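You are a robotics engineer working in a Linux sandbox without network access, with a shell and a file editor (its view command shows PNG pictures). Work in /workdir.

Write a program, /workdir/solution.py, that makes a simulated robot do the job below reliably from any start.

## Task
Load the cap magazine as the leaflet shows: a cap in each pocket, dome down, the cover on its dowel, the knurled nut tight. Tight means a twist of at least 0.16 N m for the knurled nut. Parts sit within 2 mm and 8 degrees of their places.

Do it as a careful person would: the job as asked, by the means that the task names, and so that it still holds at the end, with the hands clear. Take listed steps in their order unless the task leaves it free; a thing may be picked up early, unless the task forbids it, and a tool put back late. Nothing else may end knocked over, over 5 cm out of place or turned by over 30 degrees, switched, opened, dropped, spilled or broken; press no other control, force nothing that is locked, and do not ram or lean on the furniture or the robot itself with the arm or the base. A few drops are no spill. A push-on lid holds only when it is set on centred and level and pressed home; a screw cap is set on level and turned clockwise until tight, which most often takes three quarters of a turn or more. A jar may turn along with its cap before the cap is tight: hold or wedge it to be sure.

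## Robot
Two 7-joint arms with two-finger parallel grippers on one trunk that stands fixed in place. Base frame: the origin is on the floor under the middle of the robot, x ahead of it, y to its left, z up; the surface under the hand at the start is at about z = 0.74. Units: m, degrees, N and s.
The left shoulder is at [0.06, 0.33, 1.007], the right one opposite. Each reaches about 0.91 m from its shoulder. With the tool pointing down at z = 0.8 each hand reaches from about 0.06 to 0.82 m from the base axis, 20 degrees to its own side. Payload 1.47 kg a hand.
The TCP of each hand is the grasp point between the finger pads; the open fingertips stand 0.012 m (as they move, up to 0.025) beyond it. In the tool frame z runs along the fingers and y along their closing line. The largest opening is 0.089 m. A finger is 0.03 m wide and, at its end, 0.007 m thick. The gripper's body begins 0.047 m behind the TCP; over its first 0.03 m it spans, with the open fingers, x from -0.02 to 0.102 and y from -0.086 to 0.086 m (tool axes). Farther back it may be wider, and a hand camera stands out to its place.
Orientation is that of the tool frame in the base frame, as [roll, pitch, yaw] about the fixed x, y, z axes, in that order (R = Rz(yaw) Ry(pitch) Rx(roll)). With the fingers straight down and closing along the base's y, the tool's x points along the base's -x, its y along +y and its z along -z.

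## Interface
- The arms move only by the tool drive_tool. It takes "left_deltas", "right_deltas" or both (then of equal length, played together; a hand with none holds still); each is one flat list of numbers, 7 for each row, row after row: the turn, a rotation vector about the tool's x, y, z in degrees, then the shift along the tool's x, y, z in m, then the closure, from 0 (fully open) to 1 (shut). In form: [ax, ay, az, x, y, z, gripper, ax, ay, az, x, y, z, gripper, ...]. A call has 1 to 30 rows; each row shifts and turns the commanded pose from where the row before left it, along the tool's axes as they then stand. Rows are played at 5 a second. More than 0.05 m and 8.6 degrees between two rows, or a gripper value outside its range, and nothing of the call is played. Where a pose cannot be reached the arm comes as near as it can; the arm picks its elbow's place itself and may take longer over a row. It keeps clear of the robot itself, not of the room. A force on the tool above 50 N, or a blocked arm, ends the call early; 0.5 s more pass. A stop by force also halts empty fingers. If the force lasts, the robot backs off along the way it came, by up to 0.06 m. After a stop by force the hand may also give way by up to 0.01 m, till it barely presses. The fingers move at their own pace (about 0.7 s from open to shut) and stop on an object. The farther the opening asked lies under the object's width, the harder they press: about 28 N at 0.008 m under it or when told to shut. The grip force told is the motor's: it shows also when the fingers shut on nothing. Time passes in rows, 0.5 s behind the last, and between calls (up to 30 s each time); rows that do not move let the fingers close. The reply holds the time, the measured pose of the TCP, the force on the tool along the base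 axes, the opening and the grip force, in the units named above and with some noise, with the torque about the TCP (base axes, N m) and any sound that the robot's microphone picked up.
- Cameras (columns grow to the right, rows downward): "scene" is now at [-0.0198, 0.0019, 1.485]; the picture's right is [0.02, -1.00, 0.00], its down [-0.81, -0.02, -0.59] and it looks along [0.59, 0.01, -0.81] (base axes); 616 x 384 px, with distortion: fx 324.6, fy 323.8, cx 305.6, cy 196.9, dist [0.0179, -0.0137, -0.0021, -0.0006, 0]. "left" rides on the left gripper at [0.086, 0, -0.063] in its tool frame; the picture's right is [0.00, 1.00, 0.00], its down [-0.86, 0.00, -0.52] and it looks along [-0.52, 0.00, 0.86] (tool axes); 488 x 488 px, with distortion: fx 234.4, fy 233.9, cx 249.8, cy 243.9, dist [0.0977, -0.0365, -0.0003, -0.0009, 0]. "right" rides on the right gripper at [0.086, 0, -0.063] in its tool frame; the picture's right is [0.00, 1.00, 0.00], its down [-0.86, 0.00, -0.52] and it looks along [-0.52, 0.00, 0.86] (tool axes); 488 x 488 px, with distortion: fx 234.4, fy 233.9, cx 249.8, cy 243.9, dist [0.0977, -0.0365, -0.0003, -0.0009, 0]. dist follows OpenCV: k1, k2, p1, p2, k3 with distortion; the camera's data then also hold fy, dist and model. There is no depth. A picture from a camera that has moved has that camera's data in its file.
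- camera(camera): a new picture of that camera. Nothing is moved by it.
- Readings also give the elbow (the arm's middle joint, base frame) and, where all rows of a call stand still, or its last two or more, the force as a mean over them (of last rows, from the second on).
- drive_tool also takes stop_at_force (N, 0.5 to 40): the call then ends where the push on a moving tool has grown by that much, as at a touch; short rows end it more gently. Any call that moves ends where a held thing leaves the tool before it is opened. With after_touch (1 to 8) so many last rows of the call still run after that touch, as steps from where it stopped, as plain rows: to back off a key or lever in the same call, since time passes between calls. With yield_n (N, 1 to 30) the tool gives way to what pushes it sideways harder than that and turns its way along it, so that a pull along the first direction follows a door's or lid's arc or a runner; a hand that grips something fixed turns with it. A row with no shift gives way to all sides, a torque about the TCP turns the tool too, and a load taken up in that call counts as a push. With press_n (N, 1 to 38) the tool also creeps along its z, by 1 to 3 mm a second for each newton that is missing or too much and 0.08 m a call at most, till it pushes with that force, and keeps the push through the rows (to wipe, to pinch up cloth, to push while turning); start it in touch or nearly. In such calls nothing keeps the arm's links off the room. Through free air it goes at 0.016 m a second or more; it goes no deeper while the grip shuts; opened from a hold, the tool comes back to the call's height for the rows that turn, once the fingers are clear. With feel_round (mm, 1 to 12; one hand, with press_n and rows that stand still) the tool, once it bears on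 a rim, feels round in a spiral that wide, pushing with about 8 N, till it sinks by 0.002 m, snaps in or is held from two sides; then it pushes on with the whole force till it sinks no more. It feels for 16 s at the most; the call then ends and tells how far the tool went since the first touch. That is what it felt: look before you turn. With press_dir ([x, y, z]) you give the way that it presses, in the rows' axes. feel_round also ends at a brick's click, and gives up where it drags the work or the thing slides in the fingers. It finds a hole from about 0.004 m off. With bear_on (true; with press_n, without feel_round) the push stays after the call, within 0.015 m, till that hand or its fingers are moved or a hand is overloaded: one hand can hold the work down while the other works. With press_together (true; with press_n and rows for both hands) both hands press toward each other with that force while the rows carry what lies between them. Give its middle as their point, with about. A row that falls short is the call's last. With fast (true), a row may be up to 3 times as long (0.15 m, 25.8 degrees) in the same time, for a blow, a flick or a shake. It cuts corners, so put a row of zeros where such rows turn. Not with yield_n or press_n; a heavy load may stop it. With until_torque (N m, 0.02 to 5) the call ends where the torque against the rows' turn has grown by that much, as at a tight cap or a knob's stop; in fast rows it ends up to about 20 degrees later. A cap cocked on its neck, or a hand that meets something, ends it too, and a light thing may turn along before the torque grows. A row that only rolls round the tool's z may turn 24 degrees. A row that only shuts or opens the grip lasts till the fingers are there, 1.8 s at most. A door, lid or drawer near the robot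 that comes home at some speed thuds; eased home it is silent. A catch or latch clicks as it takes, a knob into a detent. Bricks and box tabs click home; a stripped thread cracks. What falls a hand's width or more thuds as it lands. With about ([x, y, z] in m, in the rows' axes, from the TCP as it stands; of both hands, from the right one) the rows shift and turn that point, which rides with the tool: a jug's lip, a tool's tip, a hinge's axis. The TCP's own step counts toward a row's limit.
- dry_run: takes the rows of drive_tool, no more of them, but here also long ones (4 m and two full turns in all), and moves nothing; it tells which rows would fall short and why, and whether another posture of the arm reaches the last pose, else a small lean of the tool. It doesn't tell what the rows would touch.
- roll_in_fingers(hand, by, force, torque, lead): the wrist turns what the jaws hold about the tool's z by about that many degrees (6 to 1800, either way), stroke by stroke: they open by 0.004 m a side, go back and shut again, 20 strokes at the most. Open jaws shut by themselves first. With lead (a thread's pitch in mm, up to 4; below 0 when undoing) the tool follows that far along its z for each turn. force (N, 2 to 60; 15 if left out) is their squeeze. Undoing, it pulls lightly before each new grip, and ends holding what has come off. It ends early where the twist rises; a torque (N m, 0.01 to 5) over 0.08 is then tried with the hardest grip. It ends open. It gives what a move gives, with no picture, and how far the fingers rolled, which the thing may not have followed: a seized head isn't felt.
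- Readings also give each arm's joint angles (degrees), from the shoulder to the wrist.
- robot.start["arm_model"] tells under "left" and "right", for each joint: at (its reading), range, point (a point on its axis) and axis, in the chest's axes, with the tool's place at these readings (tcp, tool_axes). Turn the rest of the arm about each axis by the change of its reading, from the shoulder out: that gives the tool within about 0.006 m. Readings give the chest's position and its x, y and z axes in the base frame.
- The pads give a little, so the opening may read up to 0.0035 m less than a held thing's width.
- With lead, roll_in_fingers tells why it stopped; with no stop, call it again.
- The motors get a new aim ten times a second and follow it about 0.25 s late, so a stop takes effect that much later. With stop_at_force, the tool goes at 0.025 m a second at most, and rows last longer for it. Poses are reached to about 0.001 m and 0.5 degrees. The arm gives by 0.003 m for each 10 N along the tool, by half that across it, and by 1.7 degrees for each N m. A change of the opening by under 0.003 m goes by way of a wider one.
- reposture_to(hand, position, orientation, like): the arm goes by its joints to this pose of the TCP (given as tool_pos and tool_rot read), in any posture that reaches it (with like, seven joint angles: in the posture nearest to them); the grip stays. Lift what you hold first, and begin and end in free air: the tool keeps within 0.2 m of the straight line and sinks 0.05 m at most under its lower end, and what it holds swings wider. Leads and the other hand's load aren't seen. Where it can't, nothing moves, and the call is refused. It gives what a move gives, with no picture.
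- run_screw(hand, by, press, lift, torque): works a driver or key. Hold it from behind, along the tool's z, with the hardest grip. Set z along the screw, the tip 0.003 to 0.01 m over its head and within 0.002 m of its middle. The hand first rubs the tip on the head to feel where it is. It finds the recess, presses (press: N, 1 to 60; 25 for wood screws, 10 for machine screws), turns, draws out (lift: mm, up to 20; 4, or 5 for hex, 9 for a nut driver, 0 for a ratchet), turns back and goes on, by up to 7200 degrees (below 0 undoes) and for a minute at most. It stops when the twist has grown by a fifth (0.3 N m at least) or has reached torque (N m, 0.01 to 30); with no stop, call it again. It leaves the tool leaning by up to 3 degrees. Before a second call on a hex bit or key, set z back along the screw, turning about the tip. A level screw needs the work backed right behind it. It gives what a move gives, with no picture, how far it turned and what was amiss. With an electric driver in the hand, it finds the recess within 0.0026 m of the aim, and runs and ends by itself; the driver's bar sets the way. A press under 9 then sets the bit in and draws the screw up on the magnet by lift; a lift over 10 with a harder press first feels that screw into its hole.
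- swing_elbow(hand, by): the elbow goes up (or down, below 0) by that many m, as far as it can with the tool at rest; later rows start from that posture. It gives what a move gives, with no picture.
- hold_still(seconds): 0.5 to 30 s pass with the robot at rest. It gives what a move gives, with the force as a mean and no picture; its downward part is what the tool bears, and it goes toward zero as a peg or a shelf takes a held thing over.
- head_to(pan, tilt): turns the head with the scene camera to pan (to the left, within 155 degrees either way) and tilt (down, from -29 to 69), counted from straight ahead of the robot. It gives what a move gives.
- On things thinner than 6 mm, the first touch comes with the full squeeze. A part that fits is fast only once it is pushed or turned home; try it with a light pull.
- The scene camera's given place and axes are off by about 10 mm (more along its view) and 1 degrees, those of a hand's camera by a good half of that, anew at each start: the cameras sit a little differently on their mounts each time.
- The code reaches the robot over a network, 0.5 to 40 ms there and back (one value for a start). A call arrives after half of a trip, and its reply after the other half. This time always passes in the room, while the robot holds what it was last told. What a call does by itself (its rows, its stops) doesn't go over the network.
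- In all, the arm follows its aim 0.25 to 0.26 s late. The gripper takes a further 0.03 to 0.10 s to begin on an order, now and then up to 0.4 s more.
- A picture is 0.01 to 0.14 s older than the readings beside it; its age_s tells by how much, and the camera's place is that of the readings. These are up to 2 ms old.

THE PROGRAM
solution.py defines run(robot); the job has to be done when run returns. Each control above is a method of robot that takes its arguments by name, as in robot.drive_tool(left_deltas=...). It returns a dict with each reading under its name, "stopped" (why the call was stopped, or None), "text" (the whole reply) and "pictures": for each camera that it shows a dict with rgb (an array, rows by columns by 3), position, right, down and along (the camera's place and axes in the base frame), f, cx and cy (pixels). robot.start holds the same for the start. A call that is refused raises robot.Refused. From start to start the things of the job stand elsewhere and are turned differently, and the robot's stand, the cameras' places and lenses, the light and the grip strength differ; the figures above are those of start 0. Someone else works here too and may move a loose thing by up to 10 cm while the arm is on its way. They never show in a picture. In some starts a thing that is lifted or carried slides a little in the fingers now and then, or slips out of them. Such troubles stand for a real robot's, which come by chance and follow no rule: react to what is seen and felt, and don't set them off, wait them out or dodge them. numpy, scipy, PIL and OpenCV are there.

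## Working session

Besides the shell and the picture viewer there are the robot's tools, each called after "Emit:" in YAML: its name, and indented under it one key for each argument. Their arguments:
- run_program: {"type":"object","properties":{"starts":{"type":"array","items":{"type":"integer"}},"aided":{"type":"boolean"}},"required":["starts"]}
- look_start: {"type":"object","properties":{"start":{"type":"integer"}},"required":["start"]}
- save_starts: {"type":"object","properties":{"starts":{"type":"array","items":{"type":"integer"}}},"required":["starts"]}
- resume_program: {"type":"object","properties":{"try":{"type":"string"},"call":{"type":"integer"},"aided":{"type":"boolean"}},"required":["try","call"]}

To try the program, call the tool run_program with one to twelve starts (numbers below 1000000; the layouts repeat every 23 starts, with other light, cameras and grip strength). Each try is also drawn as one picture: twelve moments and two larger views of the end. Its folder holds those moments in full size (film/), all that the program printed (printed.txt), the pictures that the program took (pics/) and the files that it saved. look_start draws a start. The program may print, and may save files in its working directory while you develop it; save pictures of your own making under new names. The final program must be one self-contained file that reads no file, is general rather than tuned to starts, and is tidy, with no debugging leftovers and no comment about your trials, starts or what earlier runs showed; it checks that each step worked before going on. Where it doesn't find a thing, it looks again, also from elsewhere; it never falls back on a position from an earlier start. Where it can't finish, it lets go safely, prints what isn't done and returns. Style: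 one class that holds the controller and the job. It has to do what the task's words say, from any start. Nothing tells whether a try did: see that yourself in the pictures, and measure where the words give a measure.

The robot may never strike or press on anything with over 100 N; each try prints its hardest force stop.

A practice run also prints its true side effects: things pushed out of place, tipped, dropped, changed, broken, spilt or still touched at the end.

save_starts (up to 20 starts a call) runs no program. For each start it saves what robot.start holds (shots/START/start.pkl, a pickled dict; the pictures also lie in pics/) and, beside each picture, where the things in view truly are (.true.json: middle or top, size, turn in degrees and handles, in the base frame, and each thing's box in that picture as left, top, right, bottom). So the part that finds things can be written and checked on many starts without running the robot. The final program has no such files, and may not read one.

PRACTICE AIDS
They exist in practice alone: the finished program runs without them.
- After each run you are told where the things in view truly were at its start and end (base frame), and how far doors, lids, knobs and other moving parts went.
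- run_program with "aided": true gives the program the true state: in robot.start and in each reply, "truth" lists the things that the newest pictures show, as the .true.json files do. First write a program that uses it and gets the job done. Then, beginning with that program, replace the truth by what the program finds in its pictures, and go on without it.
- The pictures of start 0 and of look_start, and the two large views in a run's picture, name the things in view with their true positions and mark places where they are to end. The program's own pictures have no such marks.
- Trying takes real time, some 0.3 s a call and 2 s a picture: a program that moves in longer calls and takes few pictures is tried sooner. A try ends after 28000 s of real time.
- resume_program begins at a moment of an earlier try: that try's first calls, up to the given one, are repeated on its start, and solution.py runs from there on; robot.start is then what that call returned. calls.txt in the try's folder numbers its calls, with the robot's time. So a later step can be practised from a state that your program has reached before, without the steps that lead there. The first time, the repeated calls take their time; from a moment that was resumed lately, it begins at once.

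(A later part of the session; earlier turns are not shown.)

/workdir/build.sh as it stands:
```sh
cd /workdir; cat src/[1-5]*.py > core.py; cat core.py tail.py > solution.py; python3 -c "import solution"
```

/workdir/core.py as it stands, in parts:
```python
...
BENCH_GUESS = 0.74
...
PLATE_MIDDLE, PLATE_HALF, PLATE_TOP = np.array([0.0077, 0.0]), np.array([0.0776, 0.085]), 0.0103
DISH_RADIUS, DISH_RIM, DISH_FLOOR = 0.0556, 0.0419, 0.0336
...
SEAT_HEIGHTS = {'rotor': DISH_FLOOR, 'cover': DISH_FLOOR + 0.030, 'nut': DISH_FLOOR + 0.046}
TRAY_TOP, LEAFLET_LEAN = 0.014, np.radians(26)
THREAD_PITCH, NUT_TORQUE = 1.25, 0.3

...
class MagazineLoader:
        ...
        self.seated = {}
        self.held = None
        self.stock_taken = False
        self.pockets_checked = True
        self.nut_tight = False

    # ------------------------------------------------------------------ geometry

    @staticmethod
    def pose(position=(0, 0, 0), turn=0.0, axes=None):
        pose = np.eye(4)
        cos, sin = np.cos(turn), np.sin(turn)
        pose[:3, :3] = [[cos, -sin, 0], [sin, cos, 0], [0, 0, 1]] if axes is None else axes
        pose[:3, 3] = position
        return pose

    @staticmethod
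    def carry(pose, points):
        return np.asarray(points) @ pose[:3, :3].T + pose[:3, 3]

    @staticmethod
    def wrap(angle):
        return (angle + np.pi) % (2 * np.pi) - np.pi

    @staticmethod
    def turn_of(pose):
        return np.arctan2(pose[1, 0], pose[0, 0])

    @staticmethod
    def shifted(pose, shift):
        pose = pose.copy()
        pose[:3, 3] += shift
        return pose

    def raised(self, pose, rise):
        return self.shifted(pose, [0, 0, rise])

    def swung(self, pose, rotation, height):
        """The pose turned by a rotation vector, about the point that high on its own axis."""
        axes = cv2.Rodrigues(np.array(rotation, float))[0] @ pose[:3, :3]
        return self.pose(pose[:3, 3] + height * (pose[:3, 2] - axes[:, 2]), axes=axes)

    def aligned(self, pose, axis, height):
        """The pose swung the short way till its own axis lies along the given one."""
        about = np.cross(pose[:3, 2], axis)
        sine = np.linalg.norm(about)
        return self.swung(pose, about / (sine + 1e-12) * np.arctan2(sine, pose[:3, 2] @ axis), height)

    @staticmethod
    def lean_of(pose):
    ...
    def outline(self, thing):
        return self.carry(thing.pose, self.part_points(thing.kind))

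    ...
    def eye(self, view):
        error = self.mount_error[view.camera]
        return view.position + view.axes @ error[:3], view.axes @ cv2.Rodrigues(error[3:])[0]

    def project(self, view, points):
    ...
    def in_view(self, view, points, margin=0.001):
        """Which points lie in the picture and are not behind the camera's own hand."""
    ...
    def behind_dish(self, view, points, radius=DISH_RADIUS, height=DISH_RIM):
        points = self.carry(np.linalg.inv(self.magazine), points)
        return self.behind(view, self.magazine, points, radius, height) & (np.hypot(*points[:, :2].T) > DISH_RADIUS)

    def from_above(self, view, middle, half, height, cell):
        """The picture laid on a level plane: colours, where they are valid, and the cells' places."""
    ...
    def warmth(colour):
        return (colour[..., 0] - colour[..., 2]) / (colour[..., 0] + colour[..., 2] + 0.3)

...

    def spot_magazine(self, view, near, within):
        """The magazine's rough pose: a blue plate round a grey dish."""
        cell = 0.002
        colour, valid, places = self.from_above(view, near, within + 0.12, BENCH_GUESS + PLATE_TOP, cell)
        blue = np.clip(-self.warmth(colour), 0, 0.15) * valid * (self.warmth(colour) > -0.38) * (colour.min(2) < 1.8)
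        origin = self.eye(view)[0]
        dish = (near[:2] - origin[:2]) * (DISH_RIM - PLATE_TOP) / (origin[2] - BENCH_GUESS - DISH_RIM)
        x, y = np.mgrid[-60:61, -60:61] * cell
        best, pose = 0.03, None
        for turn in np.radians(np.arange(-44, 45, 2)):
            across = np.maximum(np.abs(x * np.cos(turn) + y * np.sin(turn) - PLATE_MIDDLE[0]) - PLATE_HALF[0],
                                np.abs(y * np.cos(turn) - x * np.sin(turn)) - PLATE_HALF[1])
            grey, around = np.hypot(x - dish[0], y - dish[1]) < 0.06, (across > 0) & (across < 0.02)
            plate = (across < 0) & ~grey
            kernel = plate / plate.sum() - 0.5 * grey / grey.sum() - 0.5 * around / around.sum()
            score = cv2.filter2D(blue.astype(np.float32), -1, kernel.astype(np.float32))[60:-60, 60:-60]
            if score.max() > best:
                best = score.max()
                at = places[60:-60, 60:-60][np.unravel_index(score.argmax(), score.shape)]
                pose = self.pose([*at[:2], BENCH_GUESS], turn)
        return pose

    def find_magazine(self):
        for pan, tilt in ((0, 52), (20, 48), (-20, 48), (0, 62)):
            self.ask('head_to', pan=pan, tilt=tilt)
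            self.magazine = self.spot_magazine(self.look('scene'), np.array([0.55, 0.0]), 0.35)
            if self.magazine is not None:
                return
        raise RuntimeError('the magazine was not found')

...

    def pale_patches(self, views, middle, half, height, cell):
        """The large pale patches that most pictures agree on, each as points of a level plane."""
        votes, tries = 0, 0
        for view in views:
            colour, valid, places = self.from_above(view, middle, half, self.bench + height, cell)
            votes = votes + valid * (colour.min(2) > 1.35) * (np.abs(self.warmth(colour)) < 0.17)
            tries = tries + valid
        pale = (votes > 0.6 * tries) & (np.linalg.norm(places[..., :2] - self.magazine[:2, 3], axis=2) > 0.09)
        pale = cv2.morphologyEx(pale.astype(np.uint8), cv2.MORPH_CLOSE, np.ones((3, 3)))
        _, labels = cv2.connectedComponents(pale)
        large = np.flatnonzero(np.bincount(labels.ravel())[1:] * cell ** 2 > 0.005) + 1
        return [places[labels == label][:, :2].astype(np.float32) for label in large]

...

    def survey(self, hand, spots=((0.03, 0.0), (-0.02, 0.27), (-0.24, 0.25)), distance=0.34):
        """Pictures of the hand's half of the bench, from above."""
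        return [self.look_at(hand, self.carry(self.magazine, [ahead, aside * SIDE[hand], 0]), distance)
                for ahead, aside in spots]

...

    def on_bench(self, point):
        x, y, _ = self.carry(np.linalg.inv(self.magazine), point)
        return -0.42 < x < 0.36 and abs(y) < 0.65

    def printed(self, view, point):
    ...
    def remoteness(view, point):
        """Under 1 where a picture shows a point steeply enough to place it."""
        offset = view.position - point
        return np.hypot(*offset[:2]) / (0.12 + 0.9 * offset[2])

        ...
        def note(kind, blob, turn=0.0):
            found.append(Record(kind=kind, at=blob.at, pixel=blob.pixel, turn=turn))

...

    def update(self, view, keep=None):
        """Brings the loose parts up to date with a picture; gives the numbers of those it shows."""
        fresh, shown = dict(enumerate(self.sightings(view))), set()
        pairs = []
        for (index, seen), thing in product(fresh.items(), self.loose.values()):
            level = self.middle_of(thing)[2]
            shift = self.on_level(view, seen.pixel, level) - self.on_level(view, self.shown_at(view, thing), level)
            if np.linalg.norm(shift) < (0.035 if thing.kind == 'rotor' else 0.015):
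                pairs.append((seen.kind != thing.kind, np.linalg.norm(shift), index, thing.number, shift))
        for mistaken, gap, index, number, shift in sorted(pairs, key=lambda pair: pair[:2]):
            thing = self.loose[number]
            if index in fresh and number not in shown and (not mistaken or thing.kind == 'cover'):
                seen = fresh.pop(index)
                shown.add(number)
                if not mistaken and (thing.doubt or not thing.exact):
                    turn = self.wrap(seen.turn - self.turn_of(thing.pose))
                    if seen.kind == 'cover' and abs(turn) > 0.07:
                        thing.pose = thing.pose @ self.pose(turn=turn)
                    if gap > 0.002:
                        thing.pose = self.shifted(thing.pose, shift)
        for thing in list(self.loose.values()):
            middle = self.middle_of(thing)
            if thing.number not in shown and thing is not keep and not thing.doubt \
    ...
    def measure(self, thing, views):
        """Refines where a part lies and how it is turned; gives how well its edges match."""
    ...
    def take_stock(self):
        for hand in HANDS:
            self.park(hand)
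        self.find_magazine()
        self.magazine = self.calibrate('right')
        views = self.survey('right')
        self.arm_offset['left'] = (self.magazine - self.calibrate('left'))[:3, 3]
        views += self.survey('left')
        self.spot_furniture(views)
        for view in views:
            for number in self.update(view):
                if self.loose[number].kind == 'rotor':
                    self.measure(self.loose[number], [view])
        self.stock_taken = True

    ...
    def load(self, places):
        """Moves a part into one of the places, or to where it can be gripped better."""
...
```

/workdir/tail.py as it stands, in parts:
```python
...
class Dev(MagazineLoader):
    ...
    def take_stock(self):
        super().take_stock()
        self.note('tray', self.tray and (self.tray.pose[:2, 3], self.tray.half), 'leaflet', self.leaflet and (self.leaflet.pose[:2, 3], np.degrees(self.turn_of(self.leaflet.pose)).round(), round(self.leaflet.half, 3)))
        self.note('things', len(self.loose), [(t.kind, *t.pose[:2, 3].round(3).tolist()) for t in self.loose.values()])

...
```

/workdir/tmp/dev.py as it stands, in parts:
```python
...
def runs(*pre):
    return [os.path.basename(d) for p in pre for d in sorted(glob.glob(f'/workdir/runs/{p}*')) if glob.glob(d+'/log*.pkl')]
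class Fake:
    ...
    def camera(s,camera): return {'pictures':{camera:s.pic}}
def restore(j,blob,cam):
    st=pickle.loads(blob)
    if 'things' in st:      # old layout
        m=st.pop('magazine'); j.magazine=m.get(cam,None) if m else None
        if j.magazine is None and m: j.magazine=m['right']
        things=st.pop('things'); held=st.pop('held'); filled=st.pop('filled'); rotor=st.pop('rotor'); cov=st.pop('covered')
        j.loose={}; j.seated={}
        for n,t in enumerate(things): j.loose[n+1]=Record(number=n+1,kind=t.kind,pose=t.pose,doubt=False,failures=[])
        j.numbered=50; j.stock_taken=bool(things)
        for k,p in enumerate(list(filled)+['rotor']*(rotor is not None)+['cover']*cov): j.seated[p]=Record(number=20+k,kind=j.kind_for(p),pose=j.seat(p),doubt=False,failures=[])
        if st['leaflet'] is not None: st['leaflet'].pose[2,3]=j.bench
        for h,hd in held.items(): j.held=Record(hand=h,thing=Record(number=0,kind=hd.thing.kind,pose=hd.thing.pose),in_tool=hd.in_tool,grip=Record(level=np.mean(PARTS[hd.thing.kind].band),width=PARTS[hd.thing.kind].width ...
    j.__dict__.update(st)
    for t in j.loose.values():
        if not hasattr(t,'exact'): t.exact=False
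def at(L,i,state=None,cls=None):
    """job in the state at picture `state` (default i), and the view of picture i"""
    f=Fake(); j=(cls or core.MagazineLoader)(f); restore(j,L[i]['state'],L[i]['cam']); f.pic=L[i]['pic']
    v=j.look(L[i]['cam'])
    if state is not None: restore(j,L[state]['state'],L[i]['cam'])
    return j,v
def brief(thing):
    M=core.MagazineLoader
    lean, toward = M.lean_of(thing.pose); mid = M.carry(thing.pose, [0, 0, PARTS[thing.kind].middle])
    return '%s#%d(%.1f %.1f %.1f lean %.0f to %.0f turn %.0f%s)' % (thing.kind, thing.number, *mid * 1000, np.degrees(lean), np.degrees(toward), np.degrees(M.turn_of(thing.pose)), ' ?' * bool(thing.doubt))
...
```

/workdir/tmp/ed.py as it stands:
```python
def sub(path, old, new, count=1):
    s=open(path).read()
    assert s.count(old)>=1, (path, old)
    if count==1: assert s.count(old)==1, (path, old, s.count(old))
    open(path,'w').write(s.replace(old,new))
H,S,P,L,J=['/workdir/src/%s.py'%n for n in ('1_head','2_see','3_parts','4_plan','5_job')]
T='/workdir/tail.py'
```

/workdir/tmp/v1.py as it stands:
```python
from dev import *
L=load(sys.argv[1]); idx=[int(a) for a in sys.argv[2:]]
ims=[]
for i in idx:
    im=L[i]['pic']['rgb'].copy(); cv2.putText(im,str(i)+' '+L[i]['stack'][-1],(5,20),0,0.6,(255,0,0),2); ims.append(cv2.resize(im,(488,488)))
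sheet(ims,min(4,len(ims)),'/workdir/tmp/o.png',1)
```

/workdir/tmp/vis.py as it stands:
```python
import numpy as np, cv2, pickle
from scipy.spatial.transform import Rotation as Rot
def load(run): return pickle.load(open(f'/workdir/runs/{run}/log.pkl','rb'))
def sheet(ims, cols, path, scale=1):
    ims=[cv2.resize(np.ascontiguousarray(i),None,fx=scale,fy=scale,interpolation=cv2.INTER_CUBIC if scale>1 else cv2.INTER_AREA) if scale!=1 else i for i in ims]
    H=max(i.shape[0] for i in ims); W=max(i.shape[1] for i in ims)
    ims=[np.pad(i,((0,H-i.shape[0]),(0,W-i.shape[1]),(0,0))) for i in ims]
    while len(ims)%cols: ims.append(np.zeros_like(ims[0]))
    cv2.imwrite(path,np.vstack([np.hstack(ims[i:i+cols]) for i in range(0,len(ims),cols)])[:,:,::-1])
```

```bash
cd /workdir/tmp; cp ../core.py core_old.py; cp -r ../src src_bak_ctx; cat > e51.py <<'EOF'
from ed import *
s=open(S).read()
a=s.index('    def spot_magazine(self'); b=s.index('    def find_magazine(self')
s=s[:a]+'''    @staticmethod
    def outside(x, y, half):
        """How far points are outside a rectangle, counted square to its sides."""
        return np.maximum(np.abs(x) - half[0], np.abs(y) - half[1])

    def best_match(self, layer, places, pattern, reach, turns):
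        """The score and the pose at which a pattern fits a level picture best. pattern(x, y) gives
        the area that should be high and those that should be low, all within reach."""
        cell = places[1, 0, 0] - places[0, 0, 0]
        count = round(reach / cell)
        x, y = np.mgrid[-count:count + 1, -count:count + 1] * cell
        inner, matches = np.s_[count:-count, count:-count], []
        for turn in np.radians(turns):
            high, *lows = pattern(x * np.cos(turn) + y * np.sin(turn), y * np.cos(turn) - x * np.sin(turn))
            kernel = high / high.sum() - np.mean([low / low.sum() for low in lows], 0)
            score = cv2.filter2D(layer.astype(np.float32), -1, kernel.astype(np.float32))[inner]
            matches.append((score.max(), self.pose(places[inner].reshape(-1, 3)[score.argmax()], turn)))
        return max(matches, key=lambda match: match[0])

    def spot_magazine(self, view, near, within):
        """The magazine's rough pose: a blue plate round a grey dish."""
        def pattern(x, y):
            grey = np.hypot(x - dish[0], y - dish[1]) < 0.06
            gap = self.outside(x - PLATE_MIDDLE[0], y, PLATE_HALF)
            return (gap < 0) & ~grey, grey, (gap > 0) & (gap < 0.02)

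        colour, valid, places = self.from_above(view, near, within + 0.12, BENCH_GUESS + PLATE_TOP, 0.002)
        blue = np.clip(-self.warmth(colour), 0, 0.15) * valid * (self.warmth(colour) > -0.38) * (colour.min(2) < 1.8)
        origin = self.eye(view)[0]
        dish = (near[:2] - origin[:2]) * (DISH_RIM - PLATE_TOP) / (origin[2] - BENCH_GUESS - DISH_RIM)
        score, pose = self.best_match(blue, places, pattern, 0.12, range(-44, 45, 2))
        return self.raised(pose, -PLATE_TOP) if score > 0.03 else None

'''+s[b:]
a=s.index('    def pale_patches(self'); b=s.index('    def survey(self')
s=s[:a]+'''    def spot_pale(self, views, middle, half, height, pattern, reach, turns):
        """The pose of a pale thing whose edges lie that high over the bench, or None."""
        total, count = 0, 0
        for view in views:
            colour, valid, places = self.from_above(view, middle, half + reach, self.bench + height, 0.002)
            total, count = total + valid * np.log(np.clip(colour.min(2), 0.8, 2)), count + valid
        score, pose = self.best_match(total / np.maximum(count, 1), places, pattern, reach, turns)
        self.score = score
        return self.raised(pose, -height) if score > 0.25 else None

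    def spot_furniture(self, views):
        """Finds the pale things that stay put: the tray and the foot of the leaflet."""
        def tray(x, y):
            gap = self.outside(x, y, TRAY_HALF)
            return np.abs(gap + 0.004) < 0.004, np.abs(gap - 0.004) < 0.004

        def foot(x, y):
            return self.outside(x - 0.007, y, (0.004, LEAFLET_HALF)) < 0, \\
                self.outside(x + 0.001, y, (0.004, LEAFLET_HALF)) < 0

        spindle = self.magazine[:2, 3]
        self.tray = self.spot_pale(views, spindle, 0.4, TRAY_TOP, tray, 0.11, range(-90, 90, 2))
        self.tray_score = self.score
        self.leaflet = self.spot_pale(views, spindle + [0.25, 0], 0.2, 0, foot, 0.22, np.arange(-30, 30, 0.5))

'''+s[b:]
open(S,'w').write(s)
sub(H,"TRAY_TOP, LEAFLET_LEAN = 0.014, np.radians(26)\n","TRAY_HALF, TRAY_TOP = (0.045, 0.087), 0.014\nLEAFLET_HALF, LEAFLET_LEAN = 0.21, np.radians(26)\n")
EOF
python e51.py; sh ../build.sh; cat > t5.py <<'EOF'
from dev import *
from multiprocessing import Pool
import time
def one(run):
    L=load(run)
    idx=[i for i,e in enumerate(L) if 'take_stock' in e['stack'] and 'survey' in e['stack']]
    if len(idx)!=6 or len(L)<=idx[-1]+1: return None
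    views=[at(L,i,idx[-1]+1)[1] for i in idx]; j,_=at(L,idx[-1]+1)
    old=j.leaflet; t=time.process_time(); j.spot_furniture(views); t=time.process_time()-t
    rel=np.linalg.inv(j.magazine)@j.tray; d=np.linalg.inv(old.pose)@j.leaflet
    return '%s tray %s %.0f s%.2f | leaf %s %.1f s%.2f vs old %s %.1f half %.3f cpu %.1f'%(run,(rel[:2,3]*1000).round(1),np.degrees(j.turn_of(rel)),j.tray_score,(j.leaflet[:2,3]*1000).round(1),np.degrees(j.turn_of(j.leaflet)),j.score,(d[:2,3]*1000).round(1),np.degrees(j.turn_of(d)),old.half,t)
with Pool(2) as p:
    for o in p.imap(one,runs(*sys.argv[1:])):
        if o: print(o)
EOF
sed -i 's/^def restore(j,blob,cam):/def restore(j,blob,cam):/' dev.py; python t5.py 018 019 02
```

```text
018_start0 tray [ -14.7 -230. ] -0 s0.67 | leaf [826.8  31.7] -1.5 s0.70 vs old [ 5.9 11.9] 0.0 half 0.215 cpu 7.0
018_start1 tray [ -14.6 -230. ] -0 s0.63 | leaf [874.8 -39.7] -12.5 s0.65 vs old [4.9 3. ] -0.2 half 0.214 cpu 7.1
018_start10 tray [ -14.1 -230. ] -0 s0.60 | leaf [ 860.8 -179.9] -8.5 s0.63 vs old [ 4.5 -9. ] -0.1 half 0.216 cpu 6.4
018_start14 tray [ -14.6 -230. ] -0 s0.66 | leaf [ 818.8 -203.9] 4.5 s0.75 vs old [5. 0.] 0.1 half 0.214 cpu 6.7
018_start15 tray [ -14.3 -230. ] -0 s0.67 | leaf [885.1  15.6] -0.5 s0.62 vs old [ 5.  -3.5] -0.5 half 0.218 cpu 6.7
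018_start2 tray [ -14. -230.] 0 s0.67 | leaf [800.9  41.9] 2.5 s0.71 vs old [4.4 6.5] 0.0 half 0.215 cpu 6.8
018_start4 tray [ -13.9 -230. ] 0 s0.55 | leaf [790.3 -51.8] 8.0 s0.74 vs old [5.4 6.3] 0.5 half 0.215 cpu 6.5
018_start5 tray [ -14.6 -230. ] -0 s0.69 | leaf [ 886.9 -105.8] 6.5 s0.70 vs old [ 5.1 -0.8] 0.2 half 0.213 cpu 7.3
018_start7 tray [ -15.7 -229.9] -0 s0.69 | leaf [762.7 -98. ] 1.5 s0.60 vs old [2.9 4.2] 0.1 half 0.224 cpu 6.8
018_start8 tray [ -13.9 -230. ] 0 s0.67 | leaf [874.7 -38.7] -9.5 s0.68 vs old [5.  1.6] -0.0 half 0.214 cpu 6.4
019_start0 tray [ -14.5 -230. ] -0 s0.66 | leaf [826.8  27.7] -1.5 s0.65 vs old [5.6 7.9] -0.2 half 0.215 cpu 6.1
019_start12 tray [ -14.2 -230. ] -0 s0.64 | leaf [835.  183.4] 1.0 s0.66 vs old [4.  4.9] -0.1 half 0.215 cpu 6.5
019_start14 tray [ -15.  -229.9] -0 s0.66 | leaf [ 818.8 -201.9] 4.5 s0.74 vs old [5. 2.] 0.1 half 0.214 cpu 7.1
019_start3 tray [ -14.8 -229.9] -0 s0.64 | leaf [850.7 144.5] 4.5 s0.72 vs old [4.6 2.6] 0.2 half 0.214 cpu 6.6
019_start4 tray [ -14.1 -230. ] -0 s0.57 | leaf [790.3 -55.8] 8.0 s0.74 vs old [4.8 2.4] 0.4 half 0.215 cpu 6.8
019_start9 tray [ -13.5 -230. ] 0 s0.64 | leaf [818.8 -49.9] -3.0 s0.65 vs old [4.1 0.1] -0.1 half 0.224 cpu 6.9
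020_start0 tray [ -14.8 -229.9] -0 s0.66 | leaf [826.7  27.7] -1.5 s0.67 vs old [5.6 7.9] -0.1 half 0.215 cpu 6.5
020_start12 tray [ -14. -230.] 0 s0.64 | leaf [835.  183.4] 1.0 s0.65 vs old [4. 5.] -0.1 half 0.215 cpu 6.3
020_start14 tray [ -14.8 -230. ] -0 s0.65 | leaf [ 818.8 -201.9] 4.5 s0.74 vs old [4.9 2. ] 0.1 half 0.214 cpu 6.7
020_start4 tray [ -14.2 -230. ] -0 s0.57 | leaf [790.3 -53.7] 8.0 s0.75 vs old [4.8 4.6] 0.4 half 0.215 cpu 7.0
020_start6 tray [ -13.8 -230. ] 0 s0.62 | leaf [844.6 -25.6] 2.0 s0.71 vs old [4.3 1.4] 0.1 half 0.215 cpu 6.6
020_start9 tray [ -13.6 -230. ] 0 s0.64 | leaf [818.8 -49.9] -3.0 s0.66 vs old [3.9 0.1] -0.2 half 0.224 cpu 7.0
021_start101 tray [ -14.8 -229.9] -0 s0.68 | leaf [818.7 -48.1] -3.0 s0.64 vs old [4.  2.3] -0.3 half 0.224 cpu 6.9
021_start17 tray [ -14.6 -230. ] -0 s0.66 | leaf [824.8  72. ] 1.5 s0.65 vs old [4.8 0. ] -0.2 half 0.218 cpu 6.1
021_start18 tray [ -15.1 -229.9] -0 s0.54 | leaf [724.6  42.4] -2.5 s0.62 vs old [ 2.7 -6.2] -0.2 half 0.228 cpu 6.7
021_start19 tray [ -13.7 -230. ] 0 s0.70 | leaf [816.9 -18. ] 9.0 s0.65 vs old [ 4.7 -2.9] 0.3 half 0.214 cpu 7.0
021_start20 tray [ -14.6 -230. ] -0 s0.58 | leaf [814.8   6. ] -4.0 s0.60 vs old [4.7 3.2] -0.0 half 0.214 cpu 6.7
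021_start202 tray [ -13.6 -230. ] 0 s0.60 | leaf [724.8  39.7] -2.5 s0.59 vs old [ 2.6 -6.8] -0.1 half 0.227 cpu 7.5
021_start21 tray [ -14.1 -230. ] -0 s0.66 | leaf [736.3 -38. ] 3.0 s0.66 vs old [3.  6.6] -0.2 half 0.225 cpu 6.5
021_start22 tray [ -15.  -229.9] -0 s0.56 | leaf [821.1 -41.6] 5.0 s0.74 vs old [5.  1.9] 0.1 half 0.217 cpu 6.6
021_start303 tray [ -14.4 -230. ] -0 s0.66 | leaf [789.9 -59.7] 8.0 s0.68 vs old [ 4.1 -2.8] 0.2 half 0.214 cpu 6.5
021_start404 tray [ -14.4 -230. ] -0 s0.73 | leaf [844.3 -11.7] 6.5 s0.68 vs old [ 4.2 -2.8] -0.0 half 0.213 cpu 6.2
```

```bash
cd /workdir/tmp; cat > t6.py <<'EOF'
from dev import *
ims=[]
for run in sys.argv[1:]:
    L=load(run); idx=[9,10,11,20,21,22]
    views=[at(L,i,23)[1] for i in idx]; j,_=at(L,23); j.spot_furniture(views)
    g=np.mgrid[0.04:-0.02:-0.0005,0.25:-0.25:-0.0005,0:1:1].reshape(3,120,1000).transpose(1,2,0)
    p=j.carry(j.leaflet,g.reshape(-1,3))
    for v in views:
        ok=j.in_view(v,p,0.003).reshape(120,1000)
        if ok[80].mean()<.2: continue
        uv=j.project(v,p).reshape(120,1000,2).astype(np.float32)
        im=cv2.remap(v.rgb,uv[...,0],uv[...,1],cv2.INTER_LINEAR)*ok[...,None].astype(np.uint8)
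        im[80,::4]=(255,0,0); im[::3,80]=(255,0,0); im[::3,920]=(255,0,0); im[::3,60]=(0,255,0); im[::3,940]=(0,255,0)
        ims.append(im)
cv2.imwrite('o.png',cv2.resize(np.vstack(ims)[...,::-1],None,fx=1.5,fy=1.5))
EOF
python t6.py 021_start18 018_start0
```

```text
(no output)
```

View /workdir/tmp/o.png

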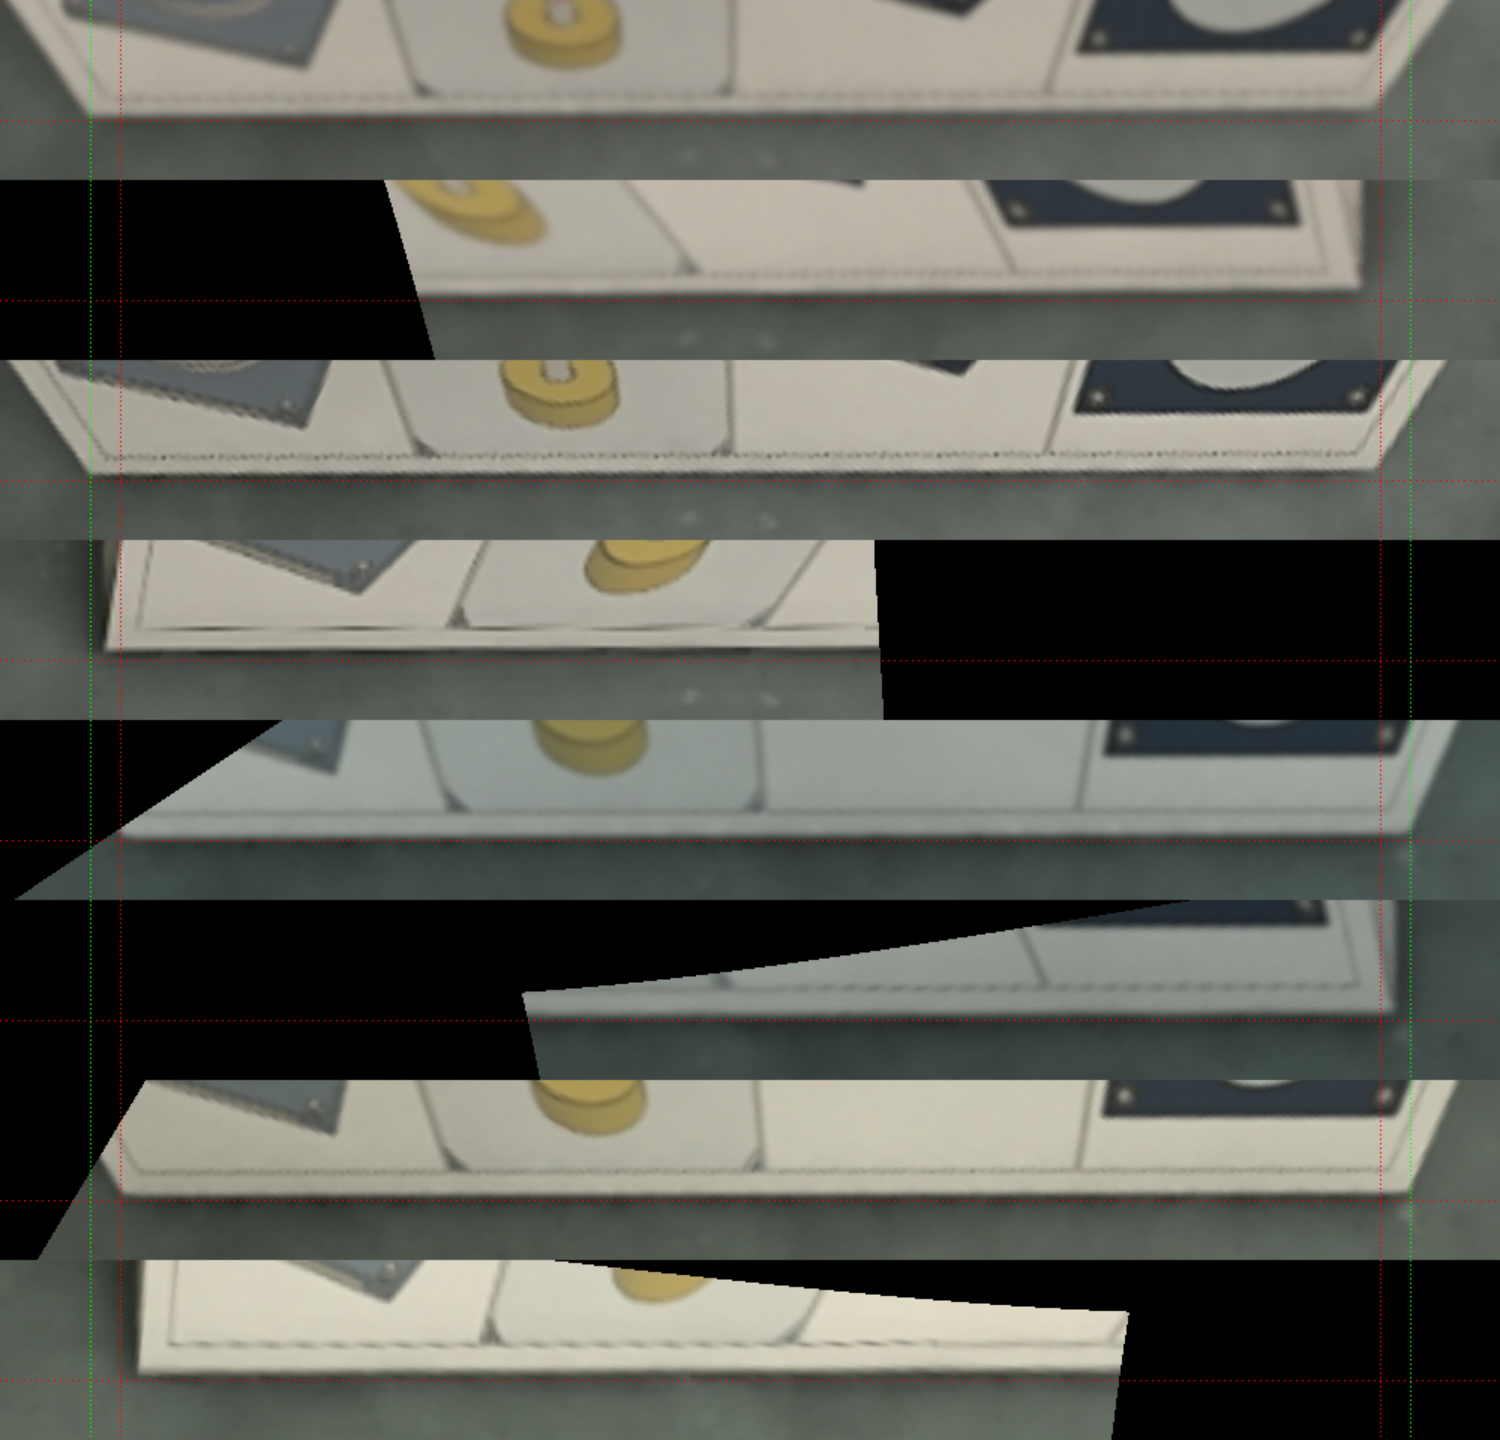

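```bash
cd /workdir/tmp; cat > e52.py <<'EOF'
from ed import *
sub(S,'''        def foot(x, y):
            return self.outside(x - 0.007, y, (0.004, LEAFLET_HALF)) < 0, \\
                self.outside(x + 0.001, y, (0.004, LEAFLET_HALF)) < 0
''','''        def foot(x, y):
            inside = self.outside(x - 0.007, y, (0.004, LEAFLET_HALF)) < 0
            return inside, (self.outside(x - 0.003, y, (0.008, LEAFLET_HALF + 0.008)) < 0) & ~inside
''')
sub(S,"spindle + [0.25, 0], 0.2, 0, foot, 0.22, np.arange(-30, 30, 0.5))","spindle + [0.25, 0], 0.2, 0.008, foot, 0.22, np.arange(-25, 25, 0.5))")
EOF
python e52.py; sh ../build.sh; python t5.py 018 021; grep -n "self.tray\|self.leaflet" ../src/*.py
```

```text
018_start0 tray [ -14.7 -230. ] -0 s0.67 | leaf [820.8  27.7] -1.5 s0.71 vs old [-0.   7.7] 0.0 half 0.215 cpu 6.0
018_start1 tray [ -14.6 -230. ] -0 s0.63 | leaf [868.8 -41.7] -12.0 s0.66 vs old [-0.6 -0.2] 0.3 half 0.214 cpu 6.2
018_start10 tray [ -14.1 -230. ] -0 s0.60 | leaf [ 856.8 -173.9] -8.5 s0.63 vs old [-0.3 -3.6] -0.1 half 0.216 cpu 5.7
018_start14 tray [ -14.6 -230. ] -0 s0.66 | leaf [ 812.8 -201.9] 4.5 s0.69 vs old [-0.8  2.5] 0.1 half 0.214 cpu 6.7
018_start15 tray [ -14.3 -230. ] -0 s0.67 | leaf [879.1  17.6] -0.5 s0.63 vs old [-1.  -1.5] -0.5 half 0.218 cpu 6.3
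018_start2 tray [ -14. -230.] 0 s0.67 | leaf [796.9  27.9] 2.5 s0.73 vs old [-0.2 -7.3] 0.0 half 0.215 cpu 5.9
018_start4 tray [ -13.9 -230. ] 0 s0.55 | leaf [786.3 -57.8] 7.5 s0.71 vs old [0.6 0.9] -0.0 half 0.215 cpu 5.9
018_start5 tray [ -14.6 -230. ] -0 s0.69 | leaf [ 880.9 -105.8] 6.5 s0.68 vs old [-0.9 -0.1] 0.2 half 0.213 cpu 6.2
018_start7 tray [ -15.7 -229.9] -0 s0.69 | leaf [ 758.7 -102. ] 1.5 s0.58 vs old [-1.2  0.3] 0.1 half 0.224 cpu 6.8
018_start8 tray [ -13.9 -230. ] 0 s0.67 | leaf [870.7 -30.7] -9.5 s0.66 vs old [-0.3  8.9] -0.0 half 0.214 cpu 6.9
021_start101 tray [ -14.8 -229.9] -0 s0.68 | leaf [814.7 -48.1] -2.5 s0.64 vs old [0.  2.1] 0.2 half 0.224 cpu 6.0
021_start17 tray [ -14.6 -230. ] -0 s0.66 | leaf [818.8  74. ] 1.5 s0.64 vs old [-1.2  2.2] -0.2 half 0.218 cpu 6.0
021_start18 tray [ -15.1 -229.9] -0 s0.54 | leaf [722.6  52.4] -2.5 s0.63 vs old [0.3 3.7] -0.2 half 0.228 cpu 5.7
021_start19 tray [ -13.7 -230. ] 0 s0.70 | leaf [810.9 -16. ] 9.0 s0.66 vs old [-1.  0.] 0.3 half 0.214 cpu 6.1
021_start20 tray [ -14.6 -230. ] -0 s0.58 | leaf [808.8   2. ] -4.0 s0.59 vs old [-1.  -1.2] -0.0 half 0.214 cpu 6.7
021_start202 tray [ -13.6 -230. ] 0 s0.60 | leaf [722.8  49.7] -2.5 s0.60 vs old [0.2 3.1] -0.1 half 0.227 cpu 6.6
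021_start21 tray [ -14.1 -230. ] -0 s0.66 | leaf [734.3 -48. ] 3.0 s0.66 vs old [ 0.5 -3.3] -0.2 half 0.225 cpu 7.5
021_start22 tray [ -15.  -229.9] -0 s0.56 | leaf [817.1 -49.6] 5.0 s0.71 vs old [ 0.3 -5.7] 0.1 half 0.217 cpu 6.2
021_start303 tray [ -14.4 -230. ] -0 s0.66 | leaf [785.9 -59.7] 8.0 s0.65 vs old [ 0.1 -2.3] 0.2 half 0.214 cpu 6.1
021_start404 tray [ -14.4 -230. ] -0 s0.73 | leaf [840.3 -11.7] 6.5 s0.66 vs old [ 0.2 -2.4] -0.0 half 0.213 cpu 5.6
../src/1_head.py:72:        self.tray = None
../src/1_head.py:73:        self.leaflet = None
../src/1_head.py:213:        if self.tray is not None:
../src/1_head.py:214:            blocks.append((*self.tray.pose[:2, 3], self.turn_of(self.tray.pose), *self.tray.half, 0,
../src/1_head.py:245:        if self.leaflet is not None:
../src/1_head.py:246:            behind, aside, height = self.carry(np.linalg.inv(self.leaflet.pose), points).T
../src/1_head.py:248:            least = min(least, np.maximum(before, np.abs(aside) - self.leaflet.half - 0.005).min())
../src/2_see.py:318:        self.tray = self.spot_pale(views, spindle, 0.4, TRAY_TOP, tray, 0.11, range(-90, 90, 2))
../src/2_see.py:319:        self.tray_score = self.score
../src/2_see.py:320:        self.leaflet = self.spot_pale(views, spindle + [0.25, 0], 0.2, 0.008, foot, 0.22, np.arange(-25, 25, 0.5))
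../src/3_parts.py:9:        if self.leaflet is None:
../src/3_parts.py:11:        eye, point = self.carry(np.linalg.inv(self.leaflet.pose), [self.eye(view)[0], point])
../src/3_parts.py:14:        return point[0] > 0 and abs(crossing[1]) < self.leaflet.half + 0.004
```

```bash
cd /workdir/tmp; cat > e53.py <<'EOF'
from ed import *
sub(S,"        self.score = score\n","")
sub(S,"        self.tray_score = self.score\n","")
sub(H,"""            blocks.append((*self.tray.pose[:2, 3], self.turn_of(self.tray.pose), *self.tray.half, 0,
                           self.bench + TRAY_TOP))
""","""            blocks.append((*self.tray[:2, 3], self.turn_of(self.tray), *TRAY_HALF, 0, self.bench + TRAY_TOP))
""")
sub(H,"np.linalg.inv(self.leaflet.pose)","np.linalg.inv(self.leaflet)")
sub(H,"self.leaflet.half - 0.005","LEAFLET_HALF - 0.008")
sub(P,"np.linalg.inv(self.leaflet.pose)","np.linalg.inv(self.leaflet)")
sub(P,"self.leaflet.half + 0.004","LEAFLET_HALF + 0.005")
sub(P,'''    def on_bench(self, point):
        x, y, _ = self.carry(np.linalg.inv(self.magazine), point)
        return -0.42 < x < 0.36 and abs(y) < 0.65
''','''    def on_bench(self, point):
        x, y, _ = self.carry(np.linalg.inv(self.magazine), point)
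        return -0.42 < x < 0.36 and abs(y) < 0.65
''')
sub(P,'''    def update(self, view, keep=None):''','''    def in_full_view(self, view, thing):
        return self.in_view(view, self.outline(thing), 0.004).all()

    def update(self, view, keep=None):''')
sub(P,"if not mistaken and (thing.doubt or not thing.exact):","if not mistaken and (thing.doubt or not thing.exact) and self.in_full_view(view, thing):")
sub(P,'''            if thing.number not in shown and thing is not keep and not thing.doubt \\
                    and self.remoteness(view, middle) < 0.75 and self.in_view(view, self.outline(thing), 0.004).all() \\
                    and not self.behind_dish(view, [middle], 0.08, 0.075)[0]:
''','''            if thing.number not in shown and thing is not keep and not thing.doubt and self.in_full_view(view, thing) \\
                    and self.remoteness(view, middle) < 0.75 and not self.behind_dish(view, [middle], 0.08, 0.075)[0]:
''')
sub(J,'''            for number in self.update(view):
                if self.loose[number].kind == 'rotor':
                    self.measure(self.loose[number], [view])
''','''            for thing in map(self.loose.get, self.update(view)):
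                if thing.kind == 'rotor' and self.in_full_view(view, thing):
                    self.measure(thing, [view])
''')
sub(T,"self.note('tray', self.tray and (self.tray.pose[:2, 3], self.tray.half), 'leaflet', self.leaflet and (self.leaflet.pose[:2, 3], np.degrees(self.turn_of(self.leaflet.pose)).round(), round(self.leaflet.half, 3)))",
 "self.note('tray', None if self.tray is None else ((self.tray - self.magazine)[:2, 3] * 1000, np.degrees(self.turn_of(self.tray)).round()), 'leaflet', None if self.leaflet is None else (self.leaflet[:2, 3], np.degrees(self.turn_of(self.leaflet)).round()))")
sub('/workdir/tmp/dev.py',"    j.__dict__.update(st)\n","    j.__dict__.update(st)\n    if isinstance(j.leaflet,Record): j.leaflet=j.leaflet.pose\n    if isinstance(j.tray,Record): j.tray=j.pose(j.carry(j.magazine,[-.0145,-.23,0]))\n")
EOF
python e53.py; sh ../build.sh; cp ../solution.py dev_solution.py; cat > ../solution.py <<'EOF'
def run(robot):
    keys=('right_tool_pos','right_tool_rot','right_gripper_width','right_finger_force','right_wrist_force')
    print({k:robot.start[k] for k in keys}); print(robot.start['text'][:300])
    r=robot.hold_still(seconds=1)
    print({k:r[k] for k in keys})
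    robot.camera(camera='right')
EOF
```

```text
(no output)
```

Emit:
resume_program:
  try: "021_start202"
  call: 217

```text
start 202: the program ran to its end; ended at 323 s after 2 calls; force stops 0; side effects: mag cap is still touched; picture: runs/022_start202/film.png
truly, at the start (base frame, m): blue rotor middle [0.409, 0.009, 0.755], turned 129.0 degrees; clear cover middle [0.541, 0.448, 0.748], turned 40.0 degrees; domed copper cap middle [0.397, -0.193, 0.751], turned 157.0 degrees; domed copper cap middle [0.675, 0.063, 0.751], turned 133.0 degrees; domed copper cap middle [0.4, -0.091, 0.751], turned -2.0 degrees; domed copper cap middle [0.695, -0.23, 0.751], turned -162.0 degrees; domed copper cap middle [0.567, 0.241, 0.751], turned 145.0 degrees; domed copper cap middle [0.625, 0.202, 0.751], turned 49.0 degrees; domed copper cap middle [0.546, -0.051, 0.751], turned 74.0 degrees; domed copper cap middle [0.671, -0.161, 0.751], turned -4.0 degrees; knurled nut middle [0.518, 0.257, 0.749], turned 169.0 degrees
truly, at the end (base frame, m): blue rotor middle [0.575, 0.05, 0.789], turned 89.0 degrees; clear cover middle [0.541, 0.448, 0.748], turned 40.0 degrees; domed copper cap middle [0.397, -0.193, 0.751], turned 157.0 degrees; domed copper cap middle [0.589, 0.014, 0.785], turned 147.0 degrees; domed copper cap middle [0.4, -0.091, 0.751], turned -2.0 degrees; domed copper cap middle [0.611, 0.065, 0.785], turned -52.0 degrees; domed copper cap middle [0.567, 0.241, 0.751], turned 145.0 degrees; domed copper cap middle [0.59, 0.086, 0.785], turned 43.0 degrees; domed copper cap middle [0.547, -0.05, 0.752], turned 82.0 degrees; domed copper cap middle [0.611, 0.035, 0.786], turned 101.0 degrees; knurled nut middle [0.518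, 0.257, 0.749], turned 169.0 degrees; leaflet middle [0.822, 0.044, 0.873], turned -92.0 degrees
{'right_tool_pos': [0.547, -0.0497, 0.7892], 'right_tool_rot': [179.8, -12.0, 75.1], 'right_gripper_width': 0.0, 'right_finger_force': 15.3, 'right_wrist_force': [-0.9, -0.8, 2.9]}
clock: 321.6
left_tool_pos: [0.38, 0.4702, 1.0304]
left_tool_rot: [-179.9, 0.2, 23.8]
left_wrist_force: [-0.2, 0.2, -0.9]
left_mean force: [0.32, 0.06, -0.05]
left_torque: [-0.01, 0.0, -0.01]
left_gripper_width: 0.0206
left_finger_force: 0.0
left_joint angles: [-22.2, -25.0, -1.2, 130.6, -0.6, 74.6,
{'right_tool_pos': [0.5468, -0.0497, 0.7891], 'right_tool_rot': [179.8, -12.0, 75.2], 'right_gripper_width': 0.0, 'right_finger_force': 15.0, 'right_wrist_force': [0.1, -1.4, 3.1]}
```

```bash
cd /workdir/tmp; ls ../runs/022_start202 ../runs/022_start202/pics | tail -20; python - <<'EOF'
from dev import *
L=load('021_start202')
for i in (54,55,56,57,58,59,60,61):
    j,v=at(L,i); print(i,L[i]['cam'],L[i]['stack'][-1],j.bias['right']*1000,j.now['right_tool_pos'],j.now['right_tool_rot'],j.now['right_gripper_width'],j.bench, [brief(t) for t in j.loose.values() if t.number==7])
EOF
grep -n "calib" ../runs/021_start202/notes.txt; python v1.py 021_start202 58 59 60 61
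```

```text
../runs/022_start202:
calls.txt
film
film.png
pics
printed.txt
solution.py

../runs/022_start202/pics:
253_right.json
253_right.png
54 right approach [-3.868 -0.11  -7.05 ] [0.6972, -0.2275, 0.8725] [179.9, -0.3, 0.0] 0.0889 0.7400435741725634 ['cap#7(546.9 -51.7 752.0 lean 0 to 0 turn 0)']
55 right approach [-4.11  0.09 -6.85] [0.6992, -0.2302, 0.8096] [179.9, 0.1, 0.0] 0.0274 0.7400435741725634 ['cap#7(546.9 -51.7 752.0 lean 0 to 0 turn 0)']
56 right check_hold [ 1.533 -3.736 -7.296] [0.6142, 0.065, 0.8496] [180.0, -0.8, 112.3] 0.0155 0.7400435741725634 ['cap#7(546.9 -51.7 752.0 lean 0 to 0 turn 0)']
57 right transfer [ 1.576 -3.884 -7.298] [0.6105, 0.0695, 0.8559] [-179.8, -0.6, 112.2] 0.0206 0.7400435741725634 ['cap#7(546.9 -51.7 752.0 lean 0 to 0 turn 0)']
58 right approach [-0.643 -2.477 -7.82 ] [0.5426, -0.0563, 0.8739] [179.8, -12.0, 75.2] 0.0887 0.7400435741725634 ['cap#7(546.9 -51.7 752.0 lean 0 to 0 turn 0)']
59 right approach [-0.749 -2.788 -7.72 ] [0.5474, -0.0485, 0.8143] [179.9, -12.0, 74.7] 0.0276 0.7400435741725634 ['cap#7(546.2 -51.5 752.1 lean 0 to 0 turn 0)']
60 right look_at [-3.63  -2.169 -7.1  ] [0.5466, -0.0488, 0.8376] [-180.0, -0.4, 29.8] 0.0889 0.7400435741725634 ['cap#7(546.3 -51.5 752.2 lean 0 to 0 turn 0 ?)']
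61 right look_at [ 0.834 -4.4   -6.947] [0.5505, -0.049, 0.8365] [-179.7, 0.3, 99.9] 0.0889 0.7400435741725634 ['cap#7(546.3 -51.5 752.2 lean 0 to 0 turn 0 ?)']
1:20 9 38.3 calib right [574.819  49.737 740.044] -0.1 [  1.76   -4.58  -22.543   5.945 -12.262   5.178] 0.91
2:44 20 80.7 calib left [574.447  49.096 740.72 ] -0.05 [ 5.416  1.027 -3.745 10.181  5.186 -1.024] 0.92
```

```bash
cd /workdir/tmp; python - <<'EOF'
from dev import *
L=load('021_start202')
j,v=at(L,59)
im=cv2.imread('../runs/022_start202/pics/253_right.png')[...,::-1]
a=cv2.resize(im[150:400,120:380],None,fx=3,fy=3,interpolation=cv2.INTER_CUBIC)
b=cv2.resize(v.rgb[150:400,120:380],None,fx=3,fy=3,interpolation=cv2.INTER_CUBIC)
g=lambda x:(255*(x/255.)**0.6).astype(np.uint8)
cv2.imwrite('o.png',g(np.hstack([b,a]))[...,::-1])
EOF
grep " hold \|put_in\|sits" ../runs/021_start202/notes.txt | cut -c1-150
```

```text
86 38 162.6 hold rotor [-0.671  0.25  -0.552 -1.465 -5.012] 0.84 adopted
92 38 171.1 put_in rotor [-0.222  0.294 -0.352] 0.0277
95 39 174.4  sits rotor [ 0.246 -0.111 -0.473 -2.108] 0.88
113 42 193.6 hold cap [-1.002 -0.234 -0.474 29.048 -0.431] 0.61 
119 42 199.1 put_in 1 [ 0.559 -0.505 -0.431] 0.0161
122 43 201.7  sits 1 [ 0.014 -0.392  0.142 -0.002] 0.62
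146 49 236.6 hold cap [-0.124 -0.458 -0.254  8.752  0.026] 1.0 
152 49 242.1 put_in 6 [-0.254  0.318 -0.628] 0.0156
155 50 244.8  sits 6 [ 0.121  0.274  0.891 -0.005] 0.66
170 53 270.5 hold cap [-0.089 -0.582 -0.088  4.514 -0.052] 0.8 
176 53 276.0 put_in 7 [-0.202 -0.214  0.247] 0.0157
179 54 278.6  sits 7 [ 0.022  0.074  0.542 -0.002] 0.84
194 57 299.1 hold cap [ 0.558 -0.474  0.698  4.68  -0.018] 0.82 
200 57 304.6 put_in 0 [ 0.179  0.233 -0.144] 0.0155
203 58 307.2  sits 0 [ 0.026  0.1    0.788 -0.003] 0.84
253 71 384.0 hold cap [-0.672  0.453  0.7   20.883  0.253] 0.55 
259 71 389.6 put_in 4 [ 0.909 -0.703  1.468] 0.0152
262 72 392.3  sits 4 [ 0.736  0.321 -0.093 -0.   ] 0.62
277 75 409.8 hold cap [-0.713 -0.204 -0.092 15.716 -0.1  ] 0.46 
283 75 415.4 put_in 5 [0.578 0.45  1.202] 0.016
286 76 418.1  sits 5 [ 0.262  0.069  0.391 -0.001] 0.57
300 79 435.2 hold cap [ -0.341  -0.512   0.973 -10.012   0.03 ] 1.0 
306 79 440.7 put_in 2 [0.704 0.495 1.75 ] 0.0154
309 80 443.4  sits 2 [ 0.237 -0.779  0.557 -0.003] 0.66
323 83 462.1 hold cap [-0.305  0.446 -0.074 -7.934  0.015] 0.59 
329 83 467.7 put_in 3 [ 0.439 -0.299  0.522] 0.016
332 84 470.4  sits 3 [ 0.537 -0.237  0.883 -0.005] 0.62
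353 89 504.6 hold cover [-0.105  0.04  -0.597 24.528 -0.973] 0.92 adopted
359 89 511.0 put_in cover [ 0.831 -0.091  0.892] 0.0336
362 90 514.1  sits cover [ 0.646 -0.28   0.952  5.15 ] 0.81
379 93 533.5 hold nut [-0.907  0.001 -0.167 16.784 -0.038] 0.78 
385 93 538.6 put_in nut [ 1.505  0.55  -0.494] 0.0299
392 94 731.0  sits nut [ 0.033  0.515 -0.882  0.007] 0.93
```

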